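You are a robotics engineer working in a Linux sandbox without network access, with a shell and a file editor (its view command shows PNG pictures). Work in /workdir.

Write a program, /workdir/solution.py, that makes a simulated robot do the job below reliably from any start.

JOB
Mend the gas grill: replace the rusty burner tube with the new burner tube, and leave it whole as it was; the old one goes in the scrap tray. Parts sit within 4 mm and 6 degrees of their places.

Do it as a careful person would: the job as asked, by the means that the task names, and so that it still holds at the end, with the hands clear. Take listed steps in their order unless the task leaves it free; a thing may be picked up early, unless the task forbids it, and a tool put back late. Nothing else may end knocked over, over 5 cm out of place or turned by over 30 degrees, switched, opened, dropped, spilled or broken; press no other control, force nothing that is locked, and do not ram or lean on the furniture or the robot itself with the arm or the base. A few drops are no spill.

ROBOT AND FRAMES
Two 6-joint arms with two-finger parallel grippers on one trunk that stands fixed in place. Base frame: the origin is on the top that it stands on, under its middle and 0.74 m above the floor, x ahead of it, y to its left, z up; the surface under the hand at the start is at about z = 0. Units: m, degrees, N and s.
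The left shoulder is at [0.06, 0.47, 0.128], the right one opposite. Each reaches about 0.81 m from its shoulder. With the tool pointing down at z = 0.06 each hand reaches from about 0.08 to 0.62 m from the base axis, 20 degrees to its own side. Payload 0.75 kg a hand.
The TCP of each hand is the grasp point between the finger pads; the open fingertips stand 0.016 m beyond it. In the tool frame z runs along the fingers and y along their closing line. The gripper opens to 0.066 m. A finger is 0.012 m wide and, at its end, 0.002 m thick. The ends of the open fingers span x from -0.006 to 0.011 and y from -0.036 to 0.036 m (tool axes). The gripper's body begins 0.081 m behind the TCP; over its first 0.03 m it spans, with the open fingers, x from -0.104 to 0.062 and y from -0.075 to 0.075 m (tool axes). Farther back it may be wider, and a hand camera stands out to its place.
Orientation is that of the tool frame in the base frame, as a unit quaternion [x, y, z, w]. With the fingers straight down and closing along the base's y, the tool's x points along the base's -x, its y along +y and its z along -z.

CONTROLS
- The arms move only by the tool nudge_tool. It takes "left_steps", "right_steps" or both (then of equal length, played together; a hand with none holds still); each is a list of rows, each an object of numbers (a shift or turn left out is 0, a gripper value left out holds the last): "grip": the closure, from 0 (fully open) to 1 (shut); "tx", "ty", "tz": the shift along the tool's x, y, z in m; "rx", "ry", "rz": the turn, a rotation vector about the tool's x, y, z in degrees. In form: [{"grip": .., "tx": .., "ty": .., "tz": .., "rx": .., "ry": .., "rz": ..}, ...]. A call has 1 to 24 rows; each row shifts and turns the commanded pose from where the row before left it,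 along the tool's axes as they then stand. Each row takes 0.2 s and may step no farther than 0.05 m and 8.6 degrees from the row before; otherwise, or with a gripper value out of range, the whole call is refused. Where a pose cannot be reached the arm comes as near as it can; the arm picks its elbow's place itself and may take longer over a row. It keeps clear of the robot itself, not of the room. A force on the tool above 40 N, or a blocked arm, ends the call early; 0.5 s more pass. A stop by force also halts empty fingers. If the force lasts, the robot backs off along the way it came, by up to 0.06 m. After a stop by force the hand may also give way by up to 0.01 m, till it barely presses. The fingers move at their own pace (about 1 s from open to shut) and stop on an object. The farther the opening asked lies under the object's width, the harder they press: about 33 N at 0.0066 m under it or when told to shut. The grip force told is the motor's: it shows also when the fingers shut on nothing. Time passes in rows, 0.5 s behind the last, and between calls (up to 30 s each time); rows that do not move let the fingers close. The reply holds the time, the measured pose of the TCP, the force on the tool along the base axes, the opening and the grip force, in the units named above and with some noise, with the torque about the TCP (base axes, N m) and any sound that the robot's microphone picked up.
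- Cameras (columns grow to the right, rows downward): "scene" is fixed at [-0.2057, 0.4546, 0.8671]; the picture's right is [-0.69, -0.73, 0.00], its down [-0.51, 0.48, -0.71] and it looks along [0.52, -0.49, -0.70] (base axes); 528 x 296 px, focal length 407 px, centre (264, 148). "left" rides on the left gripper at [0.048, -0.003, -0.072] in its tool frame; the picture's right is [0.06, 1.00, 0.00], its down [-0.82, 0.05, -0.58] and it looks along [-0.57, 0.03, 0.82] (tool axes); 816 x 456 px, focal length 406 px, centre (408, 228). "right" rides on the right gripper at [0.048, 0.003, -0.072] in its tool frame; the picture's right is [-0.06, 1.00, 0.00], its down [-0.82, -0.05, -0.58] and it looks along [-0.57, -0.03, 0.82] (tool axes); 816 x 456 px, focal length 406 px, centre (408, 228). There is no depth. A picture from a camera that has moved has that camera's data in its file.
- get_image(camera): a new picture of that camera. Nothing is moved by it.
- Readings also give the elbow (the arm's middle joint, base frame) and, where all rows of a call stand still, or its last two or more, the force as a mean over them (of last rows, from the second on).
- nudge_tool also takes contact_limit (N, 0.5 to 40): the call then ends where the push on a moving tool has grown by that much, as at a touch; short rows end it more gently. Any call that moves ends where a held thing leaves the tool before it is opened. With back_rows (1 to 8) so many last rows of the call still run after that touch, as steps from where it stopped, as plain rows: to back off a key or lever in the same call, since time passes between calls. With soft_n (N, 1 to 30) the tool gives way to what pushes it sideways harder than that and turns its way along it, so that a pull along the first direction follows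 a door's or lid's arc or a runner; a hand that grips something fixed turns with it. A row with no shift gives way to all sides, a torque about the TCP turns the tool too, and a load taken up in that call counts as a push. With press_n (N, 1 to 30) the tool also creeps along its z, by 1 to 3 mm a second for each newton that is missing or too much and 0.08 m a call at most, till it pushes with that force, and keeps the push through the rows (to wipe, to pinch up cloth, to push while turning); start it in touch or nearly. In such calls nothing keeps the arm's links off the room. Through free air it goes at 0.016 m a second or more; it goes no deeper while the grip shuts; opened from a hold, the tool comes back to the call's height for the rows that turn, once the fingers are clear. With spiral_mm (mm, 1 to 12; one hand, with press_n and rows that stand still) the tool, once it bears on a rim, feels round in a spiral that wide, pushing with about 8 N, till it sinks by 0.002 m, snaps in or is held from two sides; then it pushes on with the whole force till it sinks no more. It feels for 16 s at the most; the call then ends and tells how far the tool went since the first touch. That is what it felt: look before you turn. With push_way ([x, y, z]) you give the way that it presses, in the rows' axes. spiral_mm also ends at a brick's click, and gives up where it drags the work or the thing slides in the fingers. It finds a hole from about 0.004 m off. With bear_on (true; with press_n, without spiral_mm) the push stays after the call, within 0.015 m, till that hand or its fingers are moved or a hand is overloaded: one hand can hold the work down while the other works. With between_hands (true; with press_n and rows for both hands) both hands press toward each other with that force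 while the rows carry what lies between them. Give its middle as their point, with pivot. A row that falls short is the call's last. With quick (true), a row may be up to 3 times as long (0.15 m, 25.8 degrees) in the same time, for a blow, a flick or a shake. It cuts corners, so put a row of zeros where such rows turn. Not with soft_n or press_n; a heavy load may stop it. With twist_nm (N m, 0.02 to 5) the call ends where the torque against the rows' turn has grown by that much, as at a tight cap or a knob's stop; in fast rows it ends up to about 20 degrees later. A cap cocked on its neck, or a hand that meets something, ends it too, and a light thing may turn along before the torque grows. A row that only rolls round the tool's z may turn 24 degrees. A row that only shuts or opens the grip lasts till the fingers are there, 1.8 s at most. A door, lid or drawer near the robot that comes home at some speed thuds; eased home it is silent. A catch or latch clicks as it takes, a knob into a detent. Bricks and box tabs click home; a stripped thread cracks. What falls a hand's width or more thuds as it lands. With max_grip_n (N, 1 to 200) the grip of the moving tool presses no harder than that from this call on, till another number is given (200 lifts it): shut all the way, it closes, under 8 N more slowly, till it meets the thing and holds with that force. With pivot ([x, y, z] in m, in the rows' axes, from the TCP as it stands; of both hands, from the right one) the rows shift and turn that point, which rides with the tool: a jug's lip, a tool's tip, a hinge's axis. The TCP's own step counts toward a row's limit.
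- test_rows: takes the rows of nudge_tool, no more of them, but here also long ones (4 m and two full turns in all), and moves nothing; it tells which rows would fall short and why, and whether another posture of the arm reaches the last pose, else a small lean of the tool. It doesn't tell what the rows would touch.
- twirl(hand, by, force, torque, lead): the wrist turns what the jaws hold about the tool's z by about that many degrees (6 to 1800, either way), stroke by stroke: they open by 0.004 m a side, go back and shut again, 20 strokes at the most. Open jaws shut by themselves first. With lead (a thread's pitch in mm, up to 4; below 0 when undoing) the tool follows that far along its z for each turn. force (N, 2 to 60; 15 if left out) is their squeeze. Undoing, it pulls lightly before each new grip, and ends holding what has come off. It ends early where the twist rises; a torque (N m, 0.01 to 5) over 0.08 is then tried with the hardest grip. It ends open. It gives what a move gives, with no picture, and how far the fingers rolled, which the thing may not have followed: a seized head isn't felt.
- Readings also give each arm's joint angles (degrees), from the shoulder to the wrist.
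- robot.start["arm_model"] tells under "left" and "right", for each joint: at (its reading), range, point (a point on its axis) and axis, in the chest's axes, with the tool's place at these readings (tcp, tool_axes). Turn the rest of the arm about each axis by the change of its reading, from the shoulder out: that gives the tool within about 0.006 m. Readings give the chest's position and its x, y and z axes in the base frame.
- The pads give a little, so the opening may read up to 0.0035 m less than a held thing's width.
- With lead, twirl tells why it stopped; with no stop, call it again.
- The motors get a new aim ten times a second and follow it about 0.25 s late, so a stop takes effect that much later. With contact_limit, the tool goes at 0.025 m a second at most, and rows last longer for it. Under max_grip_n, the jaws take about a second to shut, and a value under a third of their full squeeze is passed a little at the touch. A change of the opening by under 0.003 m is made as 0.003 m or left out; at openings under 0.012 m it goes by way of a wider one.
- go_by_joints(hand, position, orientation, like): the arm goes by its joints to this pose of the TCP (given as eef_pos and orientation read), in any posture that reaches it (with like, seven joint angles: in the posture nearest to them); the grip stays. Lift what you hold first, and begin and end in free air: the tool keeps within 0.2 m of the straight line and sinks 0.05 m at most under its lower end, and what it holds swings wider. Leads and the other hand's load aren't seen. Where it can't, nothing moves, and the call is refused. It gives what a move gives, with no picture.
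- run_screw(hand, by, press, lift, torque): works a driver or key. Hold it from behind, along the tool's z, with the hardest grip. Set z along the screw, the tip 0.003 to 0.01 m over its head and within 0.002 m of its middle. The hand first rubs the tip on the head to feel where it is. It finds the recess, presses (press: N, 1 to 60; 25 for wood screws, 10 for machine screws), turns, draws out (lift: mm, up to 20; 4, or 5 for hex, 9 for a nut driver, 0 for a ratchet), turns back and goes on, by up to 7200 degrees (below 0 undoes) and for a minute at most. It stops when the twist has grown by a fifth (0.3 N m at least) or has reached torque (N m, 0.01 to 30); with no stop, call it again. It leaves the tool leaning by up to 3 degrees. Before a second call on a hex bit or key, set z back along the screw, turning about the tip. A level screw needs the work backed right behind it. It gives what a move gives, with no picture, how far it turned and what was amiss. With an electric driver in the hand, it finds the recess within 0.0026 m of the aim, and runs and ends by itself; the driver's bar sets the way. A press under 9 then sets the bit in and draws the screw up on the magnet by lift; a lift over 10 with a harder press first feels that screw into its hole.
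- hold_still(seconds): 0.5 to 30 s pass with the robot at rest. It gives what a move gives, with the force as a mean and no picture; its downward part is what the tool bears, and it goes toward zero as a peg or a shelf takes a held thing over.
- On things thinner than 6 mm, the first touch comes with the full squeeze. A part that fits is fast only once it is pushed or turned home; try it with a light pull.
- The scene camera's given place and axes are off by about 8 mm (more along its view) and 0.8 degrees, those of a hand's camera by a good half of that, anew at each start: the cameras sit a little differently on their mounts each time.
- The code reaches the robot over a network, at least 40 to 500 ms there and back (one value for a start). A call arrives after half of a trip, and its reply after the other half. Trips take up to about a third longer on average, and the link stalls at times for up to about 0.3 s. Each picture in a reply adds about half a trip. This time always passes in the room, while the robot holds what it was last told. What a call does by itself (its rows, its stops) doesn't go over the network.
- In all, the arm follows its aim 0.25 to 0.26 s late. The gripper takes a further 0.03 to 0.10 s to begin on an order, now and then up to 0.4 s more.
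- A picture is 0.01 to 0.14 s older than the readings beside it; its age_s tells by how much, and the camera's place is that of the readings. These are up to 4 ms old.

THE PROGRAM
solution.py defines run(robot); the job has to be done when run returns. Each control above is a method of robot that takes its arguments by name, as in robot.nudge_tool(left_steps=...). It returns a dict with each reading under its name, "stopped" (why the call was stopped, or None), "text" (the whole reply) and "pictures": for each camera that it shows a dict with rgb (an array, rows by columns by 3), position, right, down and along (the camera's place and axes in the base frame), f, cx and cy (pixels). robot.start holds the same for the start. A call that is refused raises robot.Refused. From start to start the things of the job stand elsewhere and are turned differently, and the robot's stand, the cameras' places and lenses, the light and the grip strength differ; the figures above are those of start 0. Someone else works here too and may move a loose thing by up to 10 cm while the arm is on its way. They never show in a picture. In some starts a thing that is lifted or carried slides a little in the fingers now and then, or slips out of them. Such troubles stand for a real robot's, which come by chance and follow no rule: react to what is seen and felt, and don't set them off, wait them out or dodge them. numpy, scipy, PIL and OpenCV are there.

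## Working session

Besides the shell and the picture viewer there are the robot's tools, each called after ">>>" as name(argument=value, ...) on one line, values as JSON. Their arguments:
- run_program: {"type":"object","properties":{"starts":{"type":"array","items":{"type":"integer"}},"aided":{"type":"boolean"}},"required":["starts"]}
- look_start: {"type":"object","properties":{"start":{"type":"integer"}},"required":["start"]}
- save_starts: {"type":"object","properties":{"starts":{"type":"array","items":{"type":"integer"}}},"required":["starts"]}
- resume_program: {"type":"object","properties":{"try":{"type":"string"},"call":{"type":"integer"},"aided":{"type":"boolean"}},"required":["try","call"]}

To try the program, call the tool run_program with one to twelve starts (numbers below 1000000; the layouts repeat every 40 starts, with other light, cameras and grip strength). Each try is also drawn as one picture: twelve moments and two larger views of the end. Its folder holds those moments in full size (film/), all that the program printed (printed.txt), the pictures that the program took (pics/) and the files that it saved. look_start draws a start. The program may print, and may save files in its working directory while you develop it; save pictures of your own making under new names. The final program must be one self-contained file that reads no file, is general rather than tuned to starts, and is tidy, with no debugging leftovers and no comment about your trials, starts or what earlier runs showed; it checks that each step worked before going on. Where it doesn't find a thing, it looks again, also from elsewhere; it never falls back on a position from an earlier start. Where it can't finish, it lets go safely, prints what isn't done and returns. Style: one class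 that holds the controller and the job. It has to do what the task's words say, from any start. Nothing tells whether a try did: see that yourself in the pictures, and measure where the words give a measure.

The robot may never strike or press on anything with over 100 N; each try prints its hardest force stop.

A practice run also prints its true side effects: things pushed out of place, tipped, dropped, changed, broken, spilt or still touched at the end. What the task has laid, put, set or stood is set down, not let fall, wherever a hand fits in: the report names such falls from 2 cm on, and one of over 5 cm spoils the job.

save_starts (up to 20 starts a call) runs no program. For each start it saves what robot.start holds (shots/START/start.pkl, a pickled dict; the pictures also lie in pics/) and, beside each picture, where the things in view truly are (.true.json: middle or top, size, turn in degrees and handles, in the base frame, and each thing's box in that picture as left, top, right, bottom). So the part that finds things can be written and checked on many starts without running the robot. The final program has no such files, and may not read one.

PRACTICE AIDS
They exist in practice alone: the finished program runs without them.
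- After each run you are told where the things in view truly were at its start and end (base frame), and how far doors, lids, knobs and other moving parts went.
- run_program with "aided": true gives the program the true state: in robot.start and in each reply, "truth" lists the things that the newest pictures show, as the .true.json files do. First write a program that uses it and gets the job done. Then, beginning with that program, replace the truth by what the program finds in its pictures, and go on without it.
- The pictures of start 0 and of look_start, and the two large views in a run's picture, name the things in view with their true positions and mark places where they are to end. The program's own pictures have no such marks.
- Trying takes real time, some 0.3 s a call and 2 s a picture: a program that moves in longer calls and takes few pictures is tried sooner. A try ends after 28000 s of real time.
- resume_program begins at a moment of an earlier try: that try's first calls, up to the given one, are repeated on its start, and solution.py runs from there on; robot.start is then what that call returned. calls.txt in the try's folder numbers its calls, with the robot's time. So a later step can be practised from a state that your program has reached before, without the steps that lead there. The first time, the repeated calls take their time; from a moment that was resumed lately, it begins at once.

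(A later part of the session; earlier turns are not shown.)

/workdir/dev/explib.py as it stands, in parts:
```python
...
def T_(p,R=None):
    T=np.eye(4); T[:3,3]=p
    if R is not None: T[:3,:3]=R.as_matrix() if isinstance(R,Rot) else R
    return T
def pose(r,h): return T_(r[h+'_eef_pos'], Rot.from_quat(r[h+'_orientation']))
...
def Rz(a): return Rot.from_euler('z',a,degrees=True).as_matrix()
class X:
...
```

View /workdir/dev/a.png

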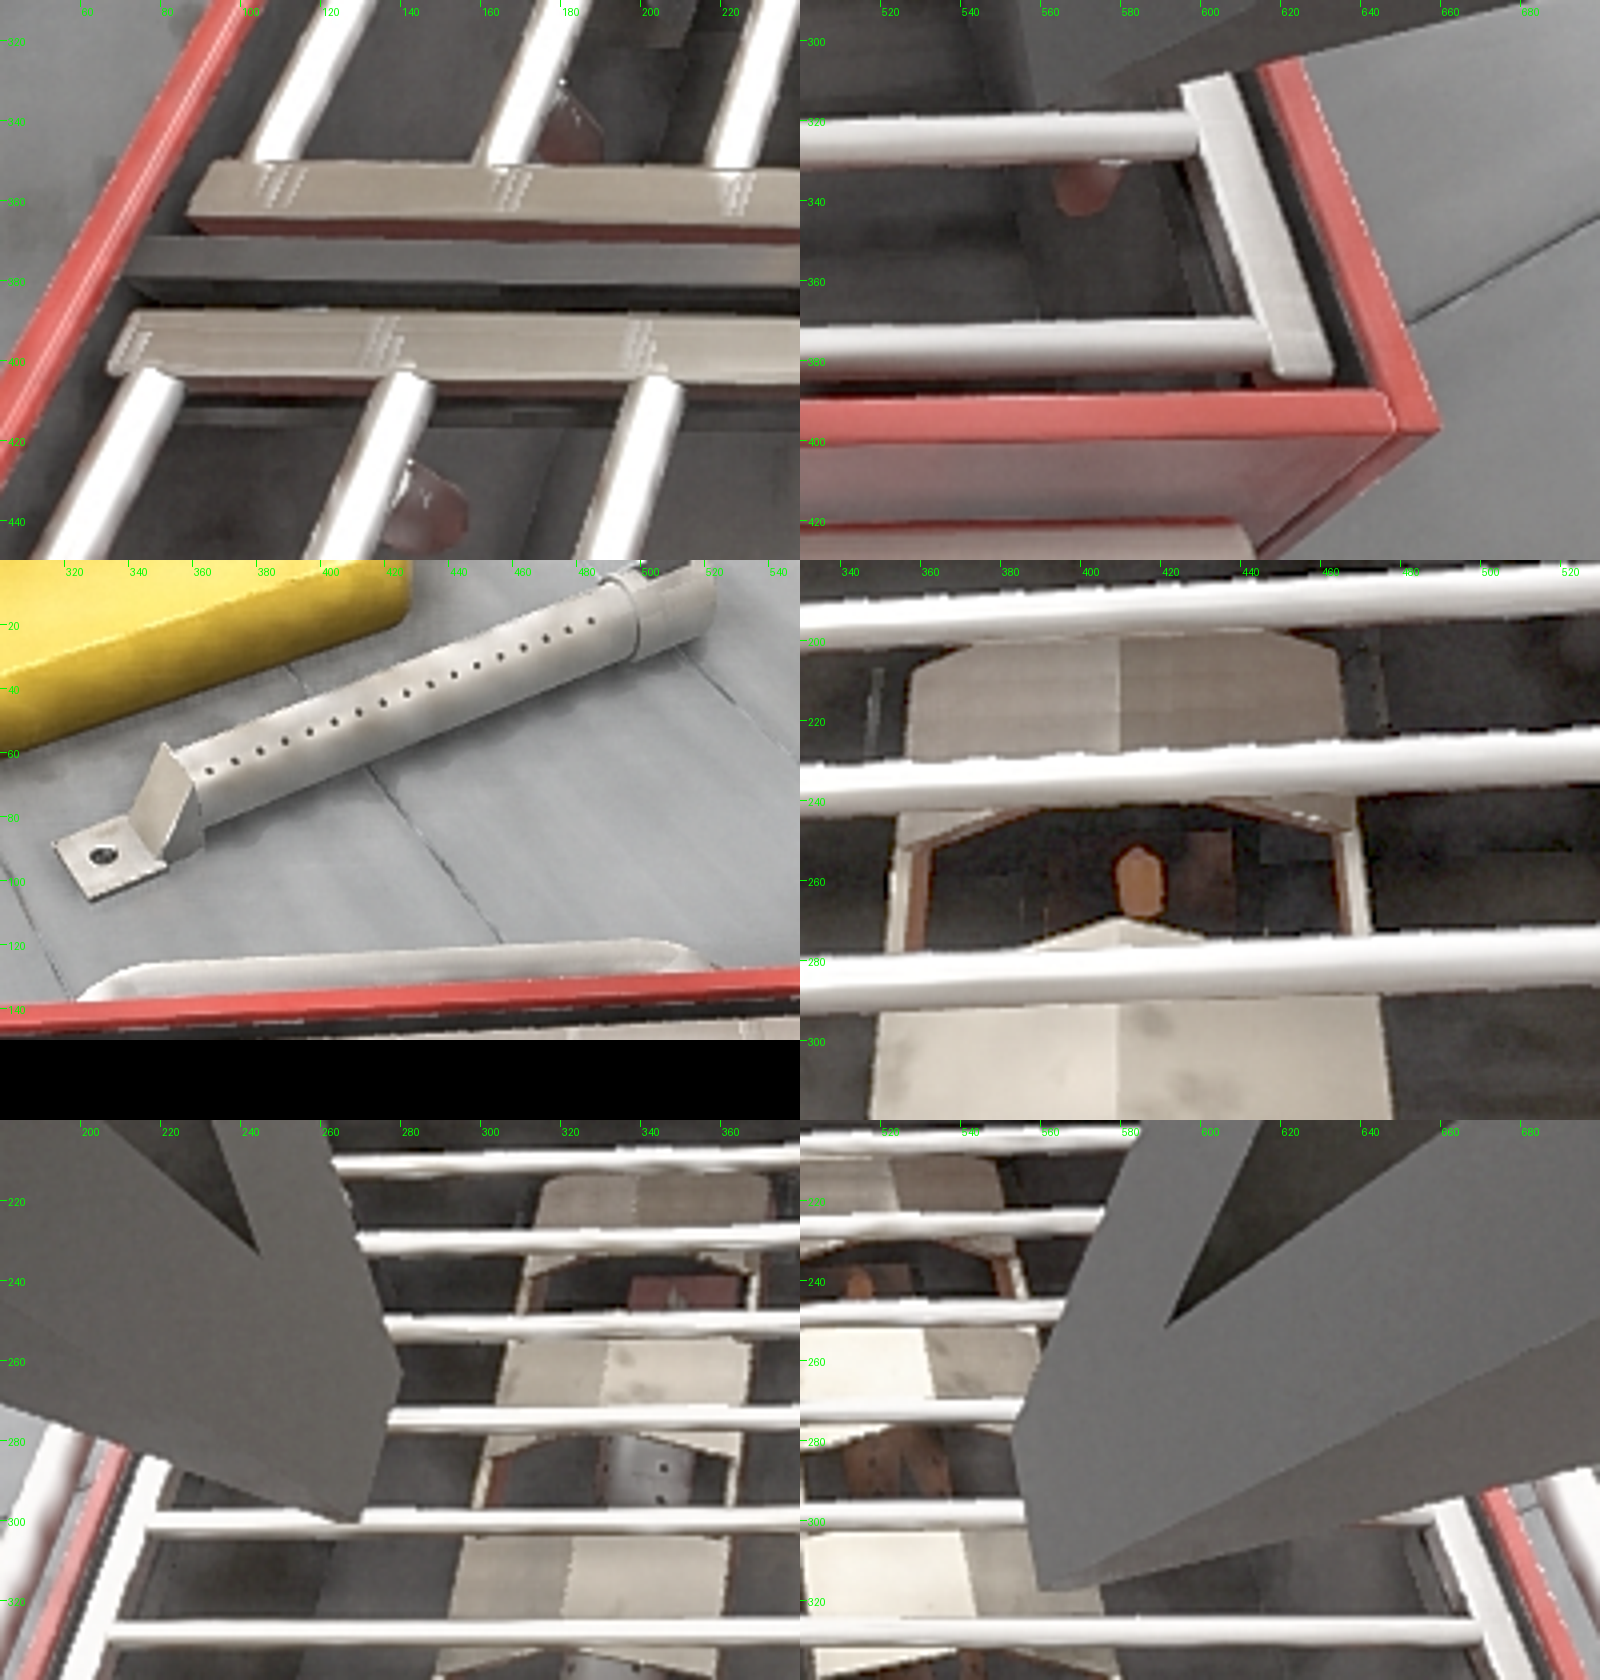

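```bash
cd /workdir && cat > dev/vis0.py <<'EOF'
import numpy as np, cv2, pickle, glob
from scipy.spatial.transform import Rotation as Rot
from scipy.ndimage import map_coordinates
from scipy.optimize import least_squares
from explib import T_,Rz,pose,down
def load(run): return pickle.load(open(glob.glob(f'/workdir/runs/{run}*')[0]+'/log.pkl','rb'))
def camT(e):
    R=np.c_[e['right'],e['down'],e['along']]; u,_,v=np.linalg.svd(R); return T_(e['position'],u@v)
def proj(e,Pc): return np.c_[e['f']*Pc[:,0]/Pc[:,2]+e['cx']-0.5,e['f']*Pc[:,1]/Pc[:,2]+e['cy']-0.5]
def tf(T,P): return P@T[:3,:3].T+T[:3,3]
def ex(v): return T_(v[:3],Rot.from_rotvec(v[3:6]))
def chans(e):
    a=e['rgb'].astype(np.float32); a=cv2.GaussianBlur(a,(0,0),0.7)
    return [a.mean(2), a[...,0]-0.5*(a[...,1]+a[...,2])]
def seg(a,b,inside,ch,r=0,n=12,tag=0):
    a=np.array(a,float);b=np.array(b,float); t=(np.arange(n)+0.5)/n
    d=(b-a)/np.linalg.norm(b-a)
    return np.c_[a+t[:,None]*(b-a),np.tile(d,(n,1)),np.tile(inside,(n,1)),np.full(n,r),np.full(n,ch),np.full(n,tag)]
def place(e,Tco,S):
    P=tf(Tco,S[:,:3]); D=S[:,3:6]@Tco[:3,:3].T; I=S[:,6:9]@Tco[:3,:3].T; r=S[:,9]
    N=np.cross(D,P); N/=np.linalg.norm(N,axis=1)[:,None]
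    sg=np.where(r!=0,-np.sign(r),np.sign((N*I).sum(1)))
    P=P+N*r[:,None]
    ok=P[:,2]>0.02; P[~ok,2]=1
    uv=proj(e,P); n=N[:,:2]/np.linalg.norm(N[:,:2],axis=1)[:,None]*sg[:,None]
    return uv,n,ok
def search(C,mask,uv,n,ok,ch,rng,thr=8):
    s=np.arange(-rng-1,rng+1.01,0.5); X=uv[:,None,:]+n[:,None,:]*s[None,:,None]
    V=np.zeros(X.shape[:2],np.float32)
    for c in np.unique(ch).astype(int):
        k=ch==c; V[k]=map_coordinates(C[c],[X[k,:,1],X[k,:,0]],order=1,mode='nearest')
    M=map_coordinates(mask,[X[...,1],X[...,0]],order=0,cval=1)>0
    g=(V[:,4:]-V[:,:-4])/2; g[M[:,4:]|M[:,:-4]]=0; s=s[2:-2]
    w=g*np.exp(-0.5*(s/rng)**2); j=np.clip(w.argmax(1),1,len(s)-2); i=np.arange(len(j))
    a,b,c=g[i,j-1],g[i,j],g[i,j+1]; den=np.minimum(a-2*b+c,-1e-6)
    off=s[j]+0.5*np.clip(0.5*(a-c)/den,-1,1)
    vis=ok&~M[:,M.shape[1]//2]
    return uv+n*off[:,None],vis&(b>thr)&(b>=a)&(b>=c),vis
def fit(e,C,mask,T,S,rngs,prior=None):
    for rng in rngs:
        uv,n,ok=place(e,T,S); q,good,vis=search(C,mask,uv,n,ok,S[:,10],rng)
        Sg,q,n=S[good],q[good],n[good]
        f=lambda v:np.r_[((place(e,ex(v)@T,Sg)[0]-q)*n).sum(1),v*np.array([50,50,50,5,5,5])]
        v=least_squares(f,np.zeros(6),loss='cauchy',f_scale=max(0.5,rng/6),x_scale=[.001]*3+[.005]*3,max_nfev=20).x
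        res=f(v)[:-6]; T=ex(v)@T
    return T,(np.abs(res)<1.5).sum(),vis.sum(),np.median(np.abs(res))
def draw(e,items,k=1):
    im=cv2.resize(e['rgb'],None,fx=k,fy=k,interpolation=cv2.INTER_CUBIC).copy()
    for T,S,col in items:
        uv,n,ok=place(e,T,S)
        for p in uv[ok]:
            if np.abs(p).max()<3000: cv2.circle(im,(int(round((p[0]+.5)*k)),int(round((p[1]+.5)*k))),1,col,-1)
    return im[::-1,::-1] if e['cam']!='scene' else im
def mont(ims,cols,out='/workdir/dev/a.png'):
    h=max(i.shape[0] for i in ims);w=max(i.shape[1] for i in ims); M=np.zeros((h*((len(ims)+cols-1)//cols),w*cols,3),np.uint8)
    for k,i in enumerate(ims): M[(k//cols)*h:(k//cols)*h+i.shape[0],(k%cols)*w:(k%cols)*w+i.shape[1]]=i
    cv2.imwrite(out,M[...,::-1])
EOF
cat > dev/f1.py <<'EOF'
from vis0 import *
log=load('005')
g=[t for t in log[17]['truth'] if t['name']=='gas grill'][0]
G=T_([g['centre'][0],g['centre'][1],0],Rz(g['yaw']))@T_([0,0.018,0])
def rim(a,b,z,sgn,n=30):
    return np.vstack([seg([s*a,-b,z],[s*a,b,z],[s*sgn,0,0],1,n=n) for s in(-1,1)]+[seg([-a,s*b,z],[a,s*b,z],[0,s*sgn,0],1,n=n) for s in(-1,1)])
def model(p):
    a,b,t,pitch,r,zb,xo,xi,zr,yo=p
    S=[rim(a,b,0.128,1)]
    for c in(-0.084,0.084):
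        for i in range(11):
            for s in(-1,1): S.append(seg([c-0.07,(i-5)*pitch,zb],[c+0.07,(i-5)*pitch,zb],[0,0,0],0,r=s*r,n=8))
        for s in(-1,1):
            S.append(seg([c+s*xo,-0.11,zr],[c+s*xo,0.11,zr],[-s,0,0],0,n=20))
            S.append(seg([c+s*xi,-0.11,zr],[c+s*xi,0.11,zr],[s,0,0],0,n=10))
    return np.vstack(S)
p=np.array([0.167,0.117,0.003,0.022,0.0025,0.1225,0.08,0.074,0.125,0.114])
mask=np.zeros((456,816),np.uint8)
for poly in ([(0,0),(200,0),(290,262),(275,310),(0,215)],[(816,0),(650,0),(543,275),(552,327),(816,262)]): cv2.fillPoly(mask,[np.array(poly)],1)
mask=np.ascontiguousarray(mask[::-1,::-1])
idx=[0,3,4,5,6,7,8,9,10,11,12,13,14,15,16]; Ts={}; ims=[]
for i in idx:
    e=log[i]; C=chans(e); T=np.linalg.inv(camT(e))@G
    T,*q=fit(e,C,mask,T,rim(p[0],p[1],0.128,1),[50,30,15,8])
    T,*q=fit(e,C,mask,T,model(p),[12,8,4,3]); Ts[i]=T; print(i,q)
for it in range(3):
    obs=[]
    for i in idx:
        e=log[i]; S=model(p); uv,n,ok=place(e,Ts[i],S); q,good,vis=search(chans(e),mask,uv,n,ok,S[:,10],3); obs.append((good,q[good],n[good]))
    def f(v):
        S=model(p+v[:10]); return np.concatenate([((place(log[i],ex(v[10+6*k:16+6*k])@Ts[i],S[o[0]])[0]-o[1])*o[2]).sum(1) for k,(i,o) in enumerate(zip(idx,obs))]+[v[:10]*100])
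    v=least_squares(f,np.zeros(10+6*len(idx)),loss='soft_l1',f_scale=0.5,x_scale=1e-3,max_nfev=8).x
    p=p+v[:10]
    for k,i in enumerate(idx): Ts[i]=ex(v[10+6*k:16+6*k])@Ts[i]
    print(np.round(p*1e3,2),np.median(np.abs(f(v*0))))
for i in idx:
    e=log[i]; Ct=G@np.linalg.inv(Ts[i]); Cr=camT(e); H=pose(e['r'],'left'); Ht=Ct@np.linalg.inv(Cr)@H
    print(i,'cam',np.round((Ct[:3,3]-Cr[:3,3])*1e3,1),'tcp',np.round((Ht[:3,3]-H[:3,3])*1e3,1),'rot',np.round(np.degrees(Rot.from_matrix(Ct[:3,:3]@Cr[:3,:3].T).as_rotvec()),2),e['r']['left_joint angles'])
    ims.append(draw(e,[(Ts[i],model(p),(0,255,0))]))
mont([ims[k] for k in (0,2,5,7,9,14)],2)
pickle.dump(Ts,open('/workdir/dev/Ts005.pkl','wb'))
EOF
cd dev && time python3 f1.py
```

```text
0 [np.int64(241), np.int64(406), np.float64(0.29756516672517763)]
3 [np.int64(244), np.int64(391), np.float64(0.31250410479484464)]
4 [np.int64(246), np.int64(398), np.float64(0.275253172564557)]
5 [np.int64(222), np.int64(352), np.float64(0.33427523274534027)]
6 [np.int64(151), np.int64(229), np.float64(0.3273993351233732)]
7 [np.int64(80), np.int64(151), np.float64(0.38960055725163445)]
8 [np.int64(187), np.int64(286), np.float64(0.2657680008203066)]
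9 [np.int64(362), np.int64(534), np.float64(0.3928118043723715)]
10 [np.int64(180), np.int64(321), np.float64(0.3317246326265645)]
11 [np.int64(192), np.int64(281), np.float64(0.46388752370647746)]
12 [np.int64(137), np.int64(208), np.float64(0.3262302841121013)]
13 [np.int64(425), np.int64(542), np.float64(0.33853627005858505)]
14 [np.int64(198), np.int64(283), np.float64(0.3583972544740856)]
15 [np.int64(92), np.int64(136), np.float64(0.1761688060234542)]
16 [np.int64(142), np.int64(238), np.float64(0.4407473898163716)]
[166.19 116.15   3.    22.04   2.33 123.56  79.86  74.01 125.65 114.  ] 0.23720004433590516
[166.07 116.14   3.    22.06   2.3  123.72  79.85  74.01 125.88 114.  ] 0.24598074307932963
[166.05 116.05   3.    22.04   2.29 123.86  79.84  74.01 125.92 114.  ] 0.2529195973308992
0 cam [-0.9 -1.5 -3.6] tcp [ 4.6 -0.1 -0.3] rot [ 2.45 -4.95 -1.89] [41.9, -10.7, 0.0, 84.3, 0.2, 106.5, 17.1]
3 cam [-4.7 -4.6 -5. ] tcp [ 1.4 -1.8 -3. ] rot [ 2.5  -4.5  -1.44] [37.4, 9.7, 0.0, 61.0, 3.6, 123.8, 14.0]
4 cam [ 3.6 -0.3  0. ] tcp [ 7.5 -2.7  5.6] rot [ 0.92 -5.67 -3.07] [63.8, -44.4, 0.0, 128.8, -9.2, 83.6, 39.0]
5 cam [-0.8 -0.9 -4.5] tcp [ 4.9 -2.4 -0.4] rot [ 1.21 -5.53 -3.61] [58.6, -10.5, 0.0, 103.6, -0.4, 86.9, 33.6]
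6 cam [-3.3 -2.1 -5.6] tcp [ 3.  -1.7 -2.8] rot [ 1.84 -5.1  -3.42] [48.9, 10.7, 0.0, 82.0, 3.7, 96.3, 24.1]
7 cam [-1.7 -2.2 -2.8] tcp [ 2.9 -2.2  0.1] rot [ 2.41 -4.6  -3.76] [48.3, 13.9, 0.0, 80.7, 0.3, 86.2, 23.1]
8 cam [-6.1 -2.4 -6. ] tcp [ 1.6 -2.1 -0.9] rot [ 2.42 -5.34 -3.3 ] [48.9, 11.2, 0.0, 79.0, 0.0, 91.3, 68.5]
9 cam [-10.3  -5.6  -5.3] tcp [-1.8 -4.  -1.7] rot [ 1.99 -5.43 -2.33] [57.8, 18.4, 0.0, 60.8, 0.0, 100.8, 122.5]
10 cam [-3.3  8.4 -4.8] tcp [ 6.  10.2 -0.8] rot [ 2.61 -5.1  -3.86] [49.3, 11.5, 0.0, 85.2, 0.0, 84.2, 114.4]
11 cam [-7.5 -3.1 -4.8] tcp [ 1.  -0.1 -0.3] rot [ 3.52 -4.66 -3.42] [37.6, 5.7, 0.0, 86.0, 0.0, 89.3, 102.7]
12 cam [-1.  -0.6 -2.6] tcp [ 3.8  2.2 -0.9] rot [ 3.69 -4.03 -3.7 ] [25.0, 4.7, 0.0, 90.1, 0.4, 95.1, -0.2]
13 cam [ 0.6 -6.3  4.3] tcp [2.2 0.  0.4] rot [ 4.39 -2.57 -2.38] [13.2, 5.2, 0.0, 73.8, 0.2, 100.9, -101.6]
14 cam [ 0.2 -8.1  2.8] tcp [ 3.1 -3.5 -0.5] rot [ 2.93 -4.15 -3.3 ] [37.6, 4.4, 0.0, 85.1, 0.1, 90.1, -77.6]
15 cam [ -1.5 -10.4   2.2] tcp [ 1.9 -6.2 -0.9] rot [ 2.42 -4.83 -3.86] [49.0, 10.0, 0.0, 85.9, 0.1, 84.2, -66.1]
16 cam [ -6.6 -12.3   2.2] tcp [-0.7 -6.3 -1.1] rot [ 2.84 -4.41 -2.92] [47.1, 17.7, 0.0, 67.9, 0.0, 94.7, -137.7]
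real	0m18.358s
user	0m20.641s
sys	0m0.429s
```

View /workdir/dev/a.png

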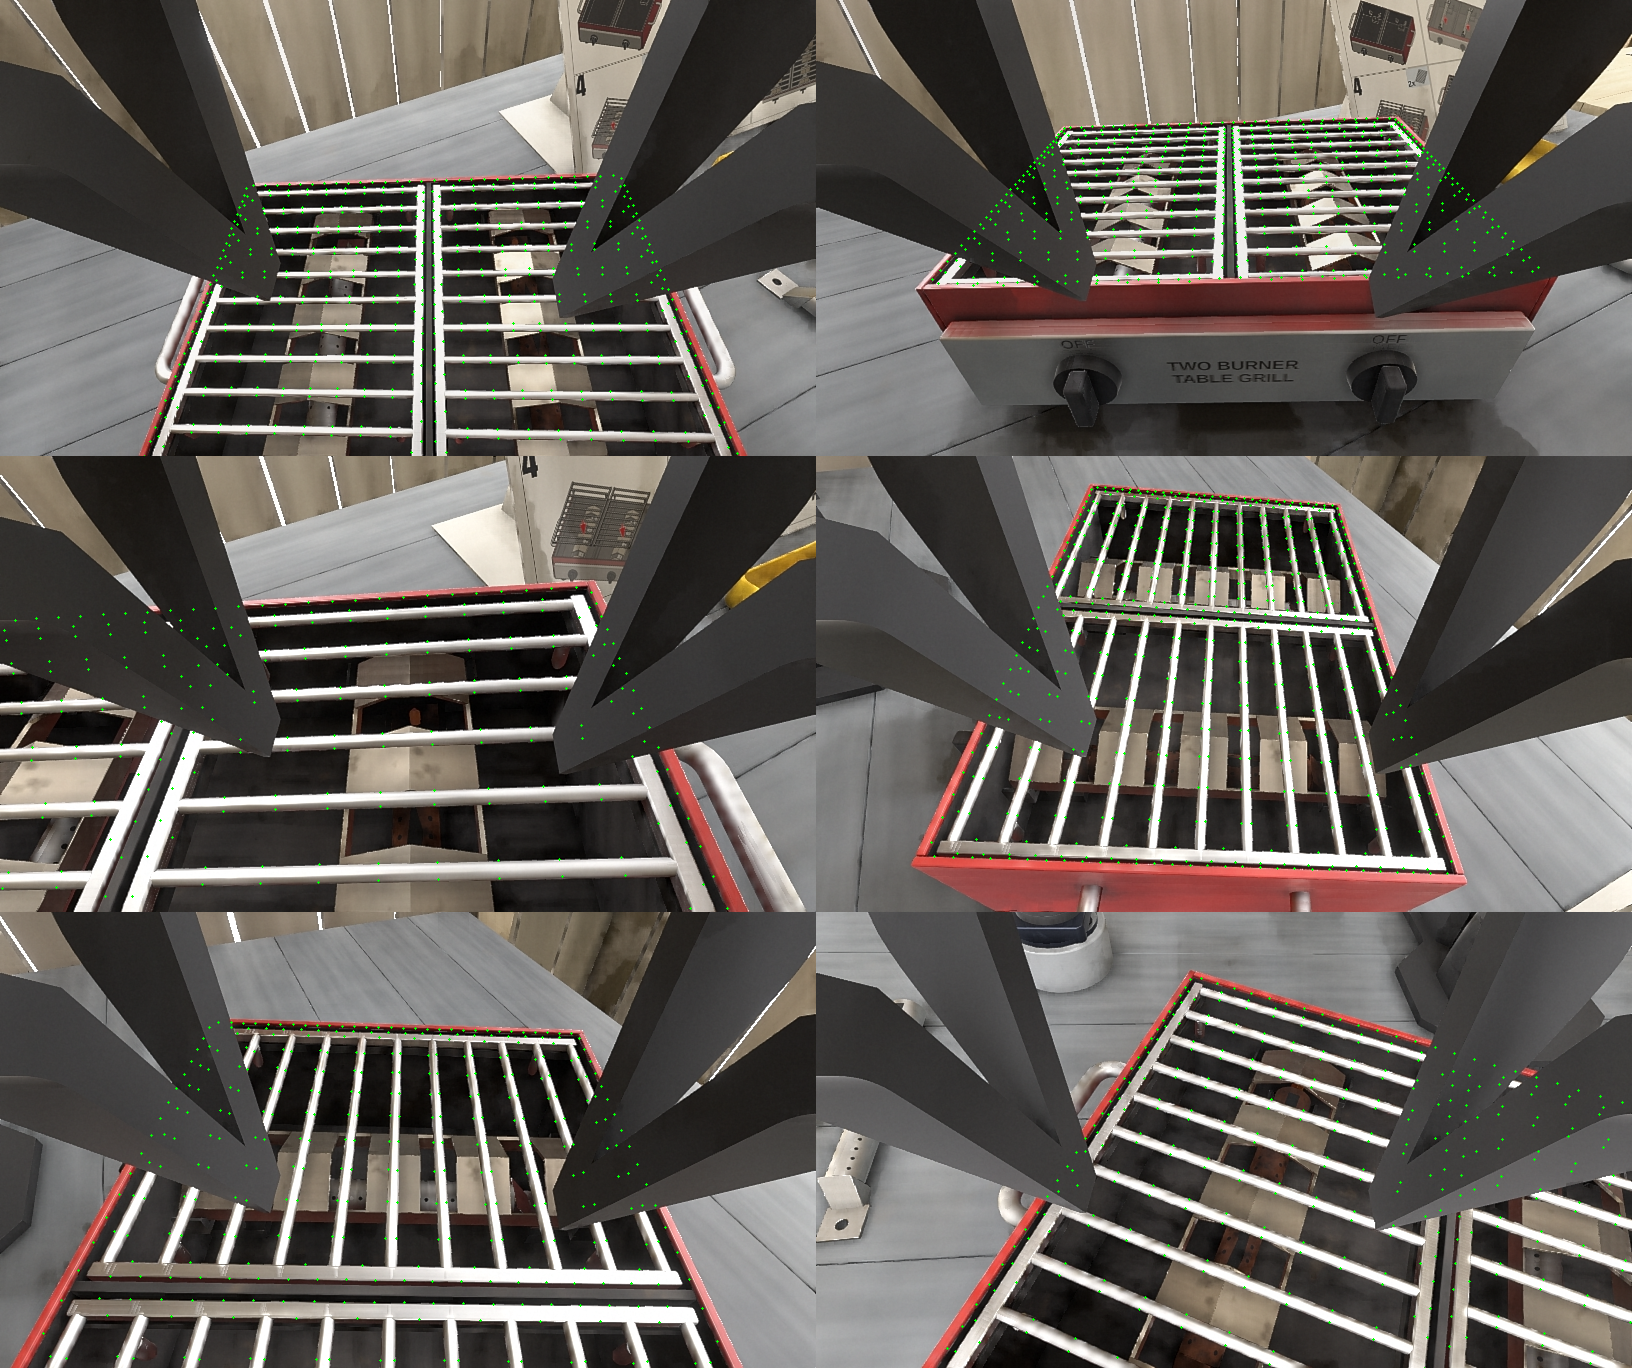

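```bash
cd /workdir/dev && cat > f2.py <<'EOF'
from vis0 import *
exec(open('f1.py').read().split("idx=[")[0])
p=np.array([166.05,116.05,3.,22.04,2.29,123.86,79.84,74.01,125.92,114.])/1e3
Ts=pickle.load(open('Ts005.pkl','rb'))
ims=[]
for i in (0,6,10,11):
    e=log[i]; S=model(p); uv,n,ok=place(e,Ts[i],S); q,good,vis=search(chans(e),mask,uv,n,ok,S[:,10],6)
    im=e['rgb'].copy()//2
    for a,b,g,v in zip(uv,q,good,vis):
        if not v: continue
        d=np.linalg.norm(a-b)
        col=(255,0,255) if not g else (0,255,0) if d<1.5 else (255,255,0)
        cv2.circle(im,tuple(np.round(a).astype(int)),2,col,-1)
        if g and d>=1.5: cv2.line(im,tuple(np.round(a).astype(int)),tuple(np.round(a+(b-a)*5).astype(int)),col,1)
    ims.append(im[::-1,::-1])
mont(ims,2)
EOF
python3 f2.py
```

```text
(no output)
```

View /workdir/dev/a.png

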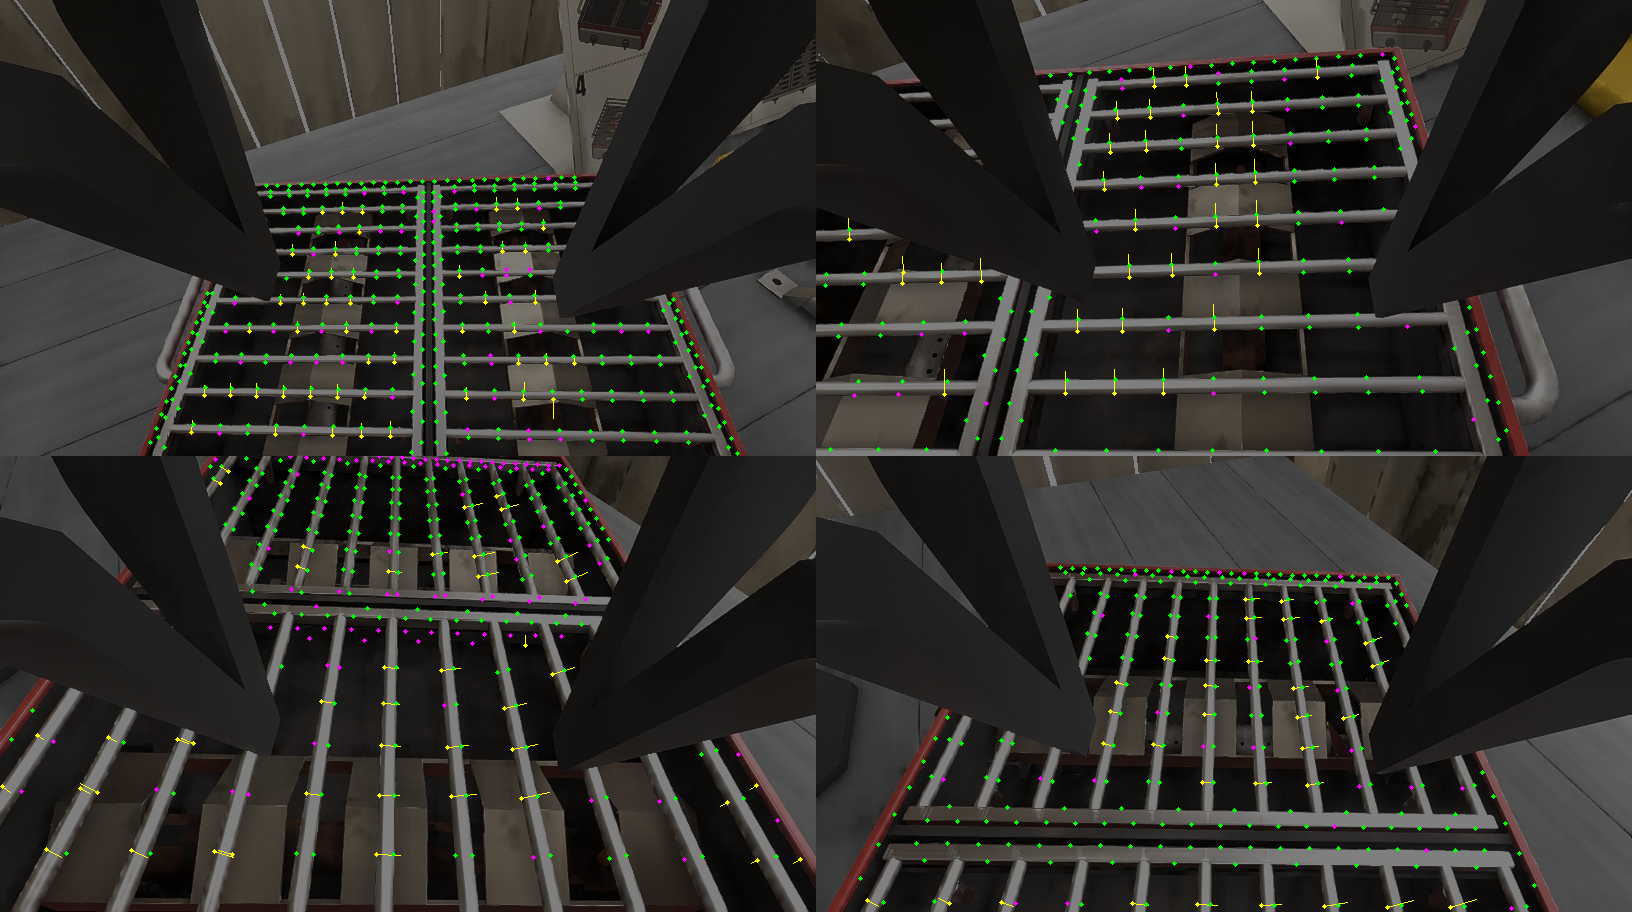

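```bash
cd /workdir/dev && cat > vis1.py <<'EOF'
import cv2
def tf(T,P): return P@T[:3,:3].T+T[:3,3]
inv=np.linalg.inv
def seg(a,b,inside,ch,r=0,n=12):
    a=np.array(a,float);b=np.array(b,float); t=(np.arange(n)+0.5)/n
    d=(b-a)/np.linalg.norm(b-a)
    return np.c_[a+t[:,None]*(b-a),np.tile(d,(n,1)),np.tile(inside,(n,1)),np.full(n,r),np.full(n,ch)]
def camT(e):
    R=np.c_[e['right'],e['down'],e['along']]; u,_,v=np.linalg.svd(R); return T_(e['position'],u@v)
def proj(e,Pc): return np.stack([e['f']*Pc[...,0]/Pc[...,2]+e['cx']-0.5,e['f']*Pc[...,1]/Pc[...,2]+e['cy']-0.5],-1)
def chans(e):
    if 'C' not in e:
        a=cv2.GaussianBlur(e['rgb'].astype(np.float32),(0,0),0.7); g=a.mean(2)
        e['C']=[60*np.log(g+25), 120*(a[...,0]-0.5*(a[...,1]+a[...,2]))/(g+60)]
    return e['C']
def place(e,Tco,S):
    P=tf(Tco,S[:,:3]); D=S[:,3:6]@Tco[:3,:3].T; I=S[:,6:9]@Tco[:3,:3].T; r=S[:,9]
    N=np.cross(D,P); N/=np.linalg.norm(N,axis=1)[:,None]
    sg=np.where(r!=0,-np.sign(r),np.sign((N*I).sum(1)))
    P=P+N*r[:,None]
    ok=P[:,2]>0.02; P[~ok,2]=1
    n=N[:,:2]/np.linalg.norm(N[:,:2],axis=1)[:,None]*sg[:,None]
    return P,proj(e,P),n,ok
def search(e,mask,uv,n,ok,ch,rng,thr=3):
    s=np.arange(-rng-2,rng+2.01,0.5); X=(uv[:,None,:]+n[:,None,:]*s[None,:,None]).astype(np.float32)
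    V=np.zeros(X.shape[:2],np.float32); C=chans(e)
    for c in np.unique(ch).astype(int):
        k=ch==c; V[k]=cv2.remap(C[c],X[k],None,cv2.INTER_LINEAR)
    M=cv2.remap(mask,X,None,cv2.INTER_NEAREST,borderValue=1)>0
    g=(V[:,4:]-V[:,:-4])/2; g[M[:,4:]|M[:,:-4]]=0; s=s[3:-3]
    a,b,c=g[:,:-2],g[:,1:-1],g[:,2:]
    w=np.where((b>=a)&(b>c)&(b>thr),np.sqrt(np.abs(b))*np.exp(-0.5*(s/rng*1.3)**2),0); j=w.argmax(1); i=np.arange(len(j))
    a,b,c=a[i,j],b[i,j],c[i,j]
    off=s[j]+0.25*(a-c)/np.minimum(a-2*b+c,-1e-6)
    vis=ok&~M[:,M.shape[1]//2]
    return uv+n*off[:,None],vis&(w[i,j]>0),vis
def nudge(T,v,piv): return T_(piv+v[:3],Rot.from_rotvec(v[3:]))@T_(-piv)@T
def fit(e,mask,Cam,T0,S,rngs,piv,sig,v0=None):
    v=np.zeros(6) if v0 is None else v0.copy(); Ci=inv(Cam); W=np.diag(1/np.array(sig)**2); res=np.zeros(0)
    for rng in rngs:
        P,uv,n,ok=place(e,Ci@nudge(T0,v,piv),S); q,good,vis=search(e,mask,uv,n,ok,S[:,10],rng)
        if good.sum()<6: return nudge(T0,v,piv),0,max(1,vis.sum()),v
        Sg,q,n=S[good],q[good],n[good]
        for it in range(3):
            P,uv,_,_=place(e,Ci@nudge(T0,v,piv),Sg); res=((uv-q)*n).sum(1)
            g=np.c_[n,-(n*P[:,:2]).sum(1)/P[:,2]]*(e['f']/P[:,2:]); g=g@Cam[:3,:3].T
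            J=np.c_[g,np.cross(tf(Cam,P)-piv-v[:3],g)]
            k=max(0.8,rng/4); w=1/(1+(res/k)**2)/(k*2)**2
            v-=np.linalg.solve((J.T*w)@J+W,(J.T*w)@res+W@v)
    return nudge(T0,v,piv),float(np.exp(-0.5*(res/1.2)**2).sum()),vis.sum(),v
def multifit(e,mask,Cam,T0,S,rngs,piv,sig,k=8,seed=0):
    rs=np.random.default_rng(seed); best=None
    for i in range(k):
        r=fit(e,mask,Cam,T0,S,rngs,piv,sig,rs.normal(size=6)*sig*(i>0))
        if best is None or r[1]-0.3*r[2]>best[1]-0.3*best[2]: best=r
    return best
def rim(a=0.166,b=0.116,z=0.128,n=30):
    return np.vstack([seg([s*a,-b,z],[s*a,b,z],[s,0,0],1,n=n) for s in(-1,1)]+[seg([-a,s*b,z],[a,s*b,z],[0,s,0],1,n=n) for s in(-1,1)])
def grate(c=0,z=0.125,pitch=0.022,r=0.0024,dz=0.0025):
    S=[]
    for i in range(11):
        for s in(-1,1): S.append(seg([c-0.07,(i-5)*pitch,z-dz],[c+0.07,(i-5)*pitch,z-dz],[0,0,0],0,r=s*r,n=8))
    for s in(-1,1):
        S.append(seg([c+s*.08,-0.11,z],[c+s*.08,0.11,z],[-s,0,0],0,n=30))
        S.append(seg([c+s*.074,-0.11,z],[c+s*.074,0.11,z],[s,0,0],0,n=10))
    return np.vstack(S)
def openmask():
    mask=np.zeros((456,816),np.uint8)
    for poly in ([(0,0),(215,0),(300,255),(285,315),(0,225)],[(816,0),(630,0),(530,255),(540,327),(816,262)]): cv2.fillPoly(mask,[np.array(poly)],1)
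    return np.ascontiguousarray(mask[::-1,::-1])
EOF
cat > dv.py <<'EOF'
import glob
exec(open('/workdir/dev/explib.py').read()); exec(open('/workdir/dev/vis1.py').read())
from scipy.optimize import least_squares
np.set_printoptions(suppress=True,linewidth=200)
def load(run): return pickle.load(open(glob.glob(f'/workdir/runs/{run}*')[0]+'/log.pkl','rb'))
def ex(v): return T_(v[:3],Rot.from_rotvec(v[3:6]))
def draw(e,items,k=1,gam=1):
    im=cv2.resize((255*(e['rgb']/255.)**gam).astype(np.uint8),None,fx=k,fy=k,interpolation=cv2.INTER_CUBIC).copy()
    for T,S,col in items:
        P,uv,n,ok=place(e,T,S)
        for p in uv[ok]:
            if np.abs(p).max()<3000: cv2.circle(im,(int(round((p[0]+.5)*k-.5)),int(round((p[1]+.5)*k-.5))),1,col,-1)
    return im[::-1,::-1] if e['cam']!='scene' else im
def mont(ims,cols,out='/workdir/dev/a.png'):
    h=max(i.shape[0] for i in ims);w=max(i.shape[1] for i in ims); M=np.zeros((h*((len(ims)+cols-1)//cols),w*cols,3),np.uint8)
    for k,i in enumerate(ims): M[(k//cols)*h:(k//cols)*h+i.shape[0],(k%cols)*w:(k%cols)*w+i.shape[1]]=i
    cv2.imwrite(out,M[...,::-1])
def grillT(truth):
    g=[t for t in truth if t['name']=='gas grill'][0]
    return T_([g['centre'][0],g['centre'][1],0],Rz(g['yaw']))@T_([0,0.018,0])
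EOF
cat > f3.py <<'EOF'
from dv import *
log=load('005'); G=grillT(log[17]['truth']); mask=openmask()
def model(p): return np.vstack([rim(p[0],p[1]),grate(-p[2],p[3],p[4],p[5],p[6]),grate(p[2],p[3],p[4],p[5],p[6])])
p=np.array([0.166,0.116,0.084,0.125,0.022,0.0024,0.0025])
idx=[0,3,4,5,6,7,8,9,10,11,12,13,14,15,16]; Ts={}
for i in idx:
    e=log[i]; C=camT(e); piv=pose(e['r'],'left')[:3,3]; t=time.time()
    T,a,b,v=multifit(e,mask,C,G,rim(),[50,30,15,8],piv,np.array([.005]*3+[.06]*3),4)
    T,a,b,v=multifit(e,mask,C,T,model(p),[12,8,4,3],piv,np.array([.004]*3+[.015]*3),10); Ts[i]=inv(C)@T; print(i,a,b,time.time()-t)
n_=len(p)
for it in range(3):
    obs=[]
    for i in idx:
        e=log[i]; S=model(p); P,uv,n,ok=place(e,Ts[i],S); q,good,vis=search(e,mask,uv,n,ok,S[:,10],3); obs.append((good,q[good],n[good]))
    def f(v):
        S=model(p+v[:n_]); return np.concatenate([((place(log[i],ex(v[n_+6*k:n_+6+6*k])@Ts[i],S[o[0]])[1]-o[1])*o[2]).sum(1) for k,(i,o) in enumerate(zip(idx,obs))]+[v[:n_]*100,[(p[2]+v[2]-0.084)*1e6]])
    v=least_squares(f,np.zeros(n_+6*len(idx)),loss='soft_l1',f_scale=0.5,x_scale=1e-3,max_nfev=8).x
    p=p+v[:n_]
    for k,i in enumerate(idx): Ts[i]=ex(v[n_+6*k:n_+6+6*k])@Ts[i]
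    print(np.round(p*1e3,2),np.median(np.abs(f(v*0))))
for i in idx:
    e=log[i]; Ct=G@np.linalg.inv(Ts[i]); Cr=camT(e); H=pose(e['r'],'left'); Ht=Ct@np.linalg.inv(Cr)@H
    print(i,'tcp',np.round((Ht[:3,3]-H[:3,3])*1e3,1),'rot',np.round(np.degrees(Rot.from_matrix(Ct[:3,:3]@Cr[:3,:3].T).as_rotvec()),2),e['r']['left_joint angles'])
pickle.dump(Ts,open('/workdir/dev/Ts005.pkl','wb'))
EOF
python3 f3.py
```

```text
0 334.750439714111 417 0.21912932395935059
3 328.9819802857098 401 0.20336222648620605
4 287.63052721838415 373 0.19504618644714355
5 277.7321025570122 349 0.20004558563232422
6 172.7609552561401 222 0.187469482421875
7 109.67107163955086 146 0.17989563941955566
8 233.6034319562218 296 0.19406485557556152
9 450.4386890333052 549 0.20603084564208984
10 262.7094587889252 320 0.19632697105407715
11 240.84640265376515 292 0.1908421516418457
12 155.02638896933382 202 0.18453288078308105
13 478.2342712996836 569 0.21776318550109863
14 245.00730138776692 298 0.19291377067565918
15 99.74660837227755 136 0.17751049995422363
16 198.2009001916373 237 0.18804407119750977
[165.58 115.51  84.   126.09  22.02   2.46   1.94] 0.31421456877679976
[165.52 115.42  84.   126.04  22.     2.46   1.72] 0.3228804918767986
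[165.48 115.38  84.   125.99  22.     2.46   1.73] 0.3237937251063626
0 tcp [ 4.6 -0.2 -0.3] rot [ 2.48 -4.99 -1.89] [41.9, -10.7, 0.0, 84.3, 0.2, 106.5, 17.1]
3 tcp [ 1.1 -1.8 -3. ] rot [ 2.48 -4.62 -1.46] [37.4, 9.7, 0.0, 61.0, 3.6, 123.8, 14.0]
4 tcp [ 8.5 -3.   4.8] rot [ 0.83 -5.78 -3.11] [63.8, -44.4, 0.0, 128.8, -9.2, 83.6, 39.0]
5 tcp [ 5.2 -2.4 -0.4] rot [ 1.16 -5.56 -3.63] [58.6, -10.5, 0.0, 103.6, -0.4, 86.9, 33.6]
6 tcp [ 3.  -1.7 -2.9] rot [ 1.84 -5.19 -3.4 ] [48.9, 10.7, 0.0, 82.0, 3.7, 96.3, 24.1]
7 tcp [ 2.6 -2.8 -1.1] rot [ 2.16 -5.25 -3.69] [48.3, 13.9, 0.0, 80.7, 0.3, 86.2, 23.1]
8 tcp [ 1.6 -2.1 -0.9] rot [ 2.43 -5.39 -3.29] [48.9, 11.2, 0.0, 79.0, 0.0, 91.3, 68.5]
9 tcp [-2.  -4.1 -1.7] rot [ 2.   -5.47 -2.35] [57.8, 18.4, 0.0, 60.8, 0.0, 100.8, 122.5]
10 tcp [-0.2 -2.9 -0.8] rot [ 2.64 -5.2  -3.85] [49.3, 11.5, 0.0, 85.2, 0.0, 84.2, 114.4]
11 tcp [ 0.8 -0.1 -0.3] rot [ 3.59 -4.74 -3.42] [37.6, 5.7, 0.0, 86.0, 0.0, 89.3, 102.7]
12 tcp [ 3.9  2.2 -0.8] rot [ 3.63 -4.05 -3.72] [25.0, 4.7, 0.0, 90.1, 0.4, 95.1, -0.2]
13 tcp [2.1 0.4 0.3] rot [ 4.3  -2.6  -2.36] [13.2, 5.2, 0.0, 73.8, 0.2, 100.9, -101.6]
14 tcp [ 3.1 -3.4 -0.5] rot [ 2.88 -4.15 -3.28] [37.6, 4.4, 0.0, 85.1, 0.1, 90.1, -77.6]
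15 tcp [ 2.  -5.9 -0.7] rot [ 2.35 -4.77 -3.89] [49.0, 10.0, 0.0, 85.9, 0.1, 84.2, -66.1]
16 tcp [-0.9 -5.9 -1.1] rot [ 2.73 -4.41 -2.86] [47.1, 17.7, 0.0, 67.9, 0.0, 94.7, -137.7]
```

```bash
cd /workdir/dev && cat > f4.py <<'EOF'
from dv import *
log=load('005'); G=grillT(log[17]['truth']); Ts=pickle.load(open('Ts005.pkl','rb'))
st=pickle.load(open('../shots/32/start.pkl','rb')); m=st['arm_model']['left']
J=[0,1,3,4,5,6]
def fk(q):
    T=T_(st['chest position'])
    for k,j in enumerate(J):
        p=np.array(m['point'][j]); a=np.array(m['axis'][j]); a/=np.linalg.norm(a)
        T=T@T_(p,Rot.from_rotvec(a*np.radians(q[k]-m['at'][j])))@T_(-p)
    return T@T_(m['tcp'],Rot.from_matrix(np.array(m['tool_axes']).T))
def d(A,B): return np.r_[(A[:3,3]-B[:3,3])*1e3,np.degrees(Rot.from_matrix(A[:3,:3]@B[:3,:3].T).as_rotvec())]
D=[]
for i,T in Ts.items():
    e=log[i]; q=np.array(e['r']['left_joint angles'])[J]; H=pose(e['r'],'left'); X=inv(H)@camT(e)
    D.append((q,H,X,T)); 
print(np.round(d(fk(D[3][0]),D[3][1]),2),np.round(d(fk(D[-1][0]),D[-1][1]),2))
def res(v,flex):
    out=[]
    for q,H,X,T in D:
        dq=v[:6].copy()
        if flex:
            r=np.linalg.norm(H[:2,3]-[0.06,0.47]); dq[1]+=v[15]*(r-0.4)*10; dq[2]+=v[16]*(np.sin(np.radians(q[1]+q[2]))-1)
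        Ht=fk(q+dq)@inv(fk(q))@H@ex(np.r_[v[6:9]*1e-3,np.radians(v[9:12])])
        Hm=G@ex(np.r_[v[12:14]*1e-3,0,0,0,np.radians(v[14])])@inv(T)@inv(X)
        out.append(d(Ht,Hm)*[1,1,1,4,4,4])
    return np.array(out)
for flex in (0,1):
    v=least_squares(lambda v:np.r_[res(v,flex).ravel(),v[:12]*0.1,v[12:15]*2,v[15:]*.1],np.zeros(17)).x
    print(np.round(v,2)); print(np.round(res(v,flex)/[1,1,1,4,4,4],1))
EOF
python3 f4.py
```

```text
[-0.27  0.06 -0.02 -0.07  0.03  0.1 ] [-0.24  0.18 -0.34 -0.01  0.03 -0.05]
[ 2.81 -0.24  0.32 -5.31 -1.51 -0.53 -0.58  1.5   1.42  0.1  -0.46  0.63  0.16  1.25 -0.73  0.    0.  ]
[[ 0.5  0.8 -0.5  0.   0.1  0.1]
 [ 0.6 -0.1  0.2  0.   0.2  0. ]
 [ 1.6  1.1 -2.1  0.2 -0.1  0.1]
 [ 0.5  0.3 -0.1  0.  -0.1  0. ]
 [-0.2 -0.1  0.6  0.1 -0.  -0. ]
 [-0.4 -0.6  0.8 -0.1 -0.  -0.1]
 [-0.1 -0.4  0.5 -0.  -0.  -0.1]
 [ 0.8 -0.4  1.4 -0.1 -0.   0. ]
 [ 0.4 -0.2  0.3  0.  -0.  -0.1]
 [ 0.1 -1.  -0.3  0.1  0.1 -0. ]
 [-0.7 -0.7 -0.6  0.1  0.2  0. ]
 [-0.1 -1.5 -0.9  0.1  0.2  0.1]
 [ 0.  -0.  -0.   0.1  0.   0. ]
 [ 0.4  0.5  0.3 -0.4  0.1  0. ]
 [ 0.6 -0.3  0.7 -0.1 -0.  -0. ]]
[ 2.81 -0.31  0.51 -5.31 -1.64 -0.21 -0.7   1.49  1.03  0.08 -0.4   0.99  0.1   1.   -0.79  0.16 -0.27]
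[[ 0.2  1.   0.1 -0.   0.   0.1]
 [ 0.6 -0.1  0.6  0.   0.2  0. ]
 [ 1.3  1.5 -1.5 -0.1 -0.2  0.1]
 [ 0.5  0.5  0.4 -0.  -0.1  0. ]
 [-0.1 -0.2  0.7  0.1 -0.  -0. ]
 [-0.3 -0.6  0.3  0.   0.  -0.1]
 [ 0.  -0.3  0.2 -0.   0.1 -0.1]
 [ 1.1 -0.5  0.7 -0.1  0.1  0. ]
 [ 0.5 -0.1  0.   0.   0.  -0.1]
 [ 0.  -0.8 -0.3  0.   0.1 -0. ]
 [-0.9 -0.8 -0.3  0.1  0.2 -0. ]
 [-0.4 -1.6 -0.9  0.1  0.2  0.1]
 [-0.2 -0.1 -0.1  0.1 -0.   0. ]
 [ 0.4  0.5  0.  -0.3  0.1  0. ]
 [ 0.7 -0.4  0.  -0.  -0.  -0. ]]
```

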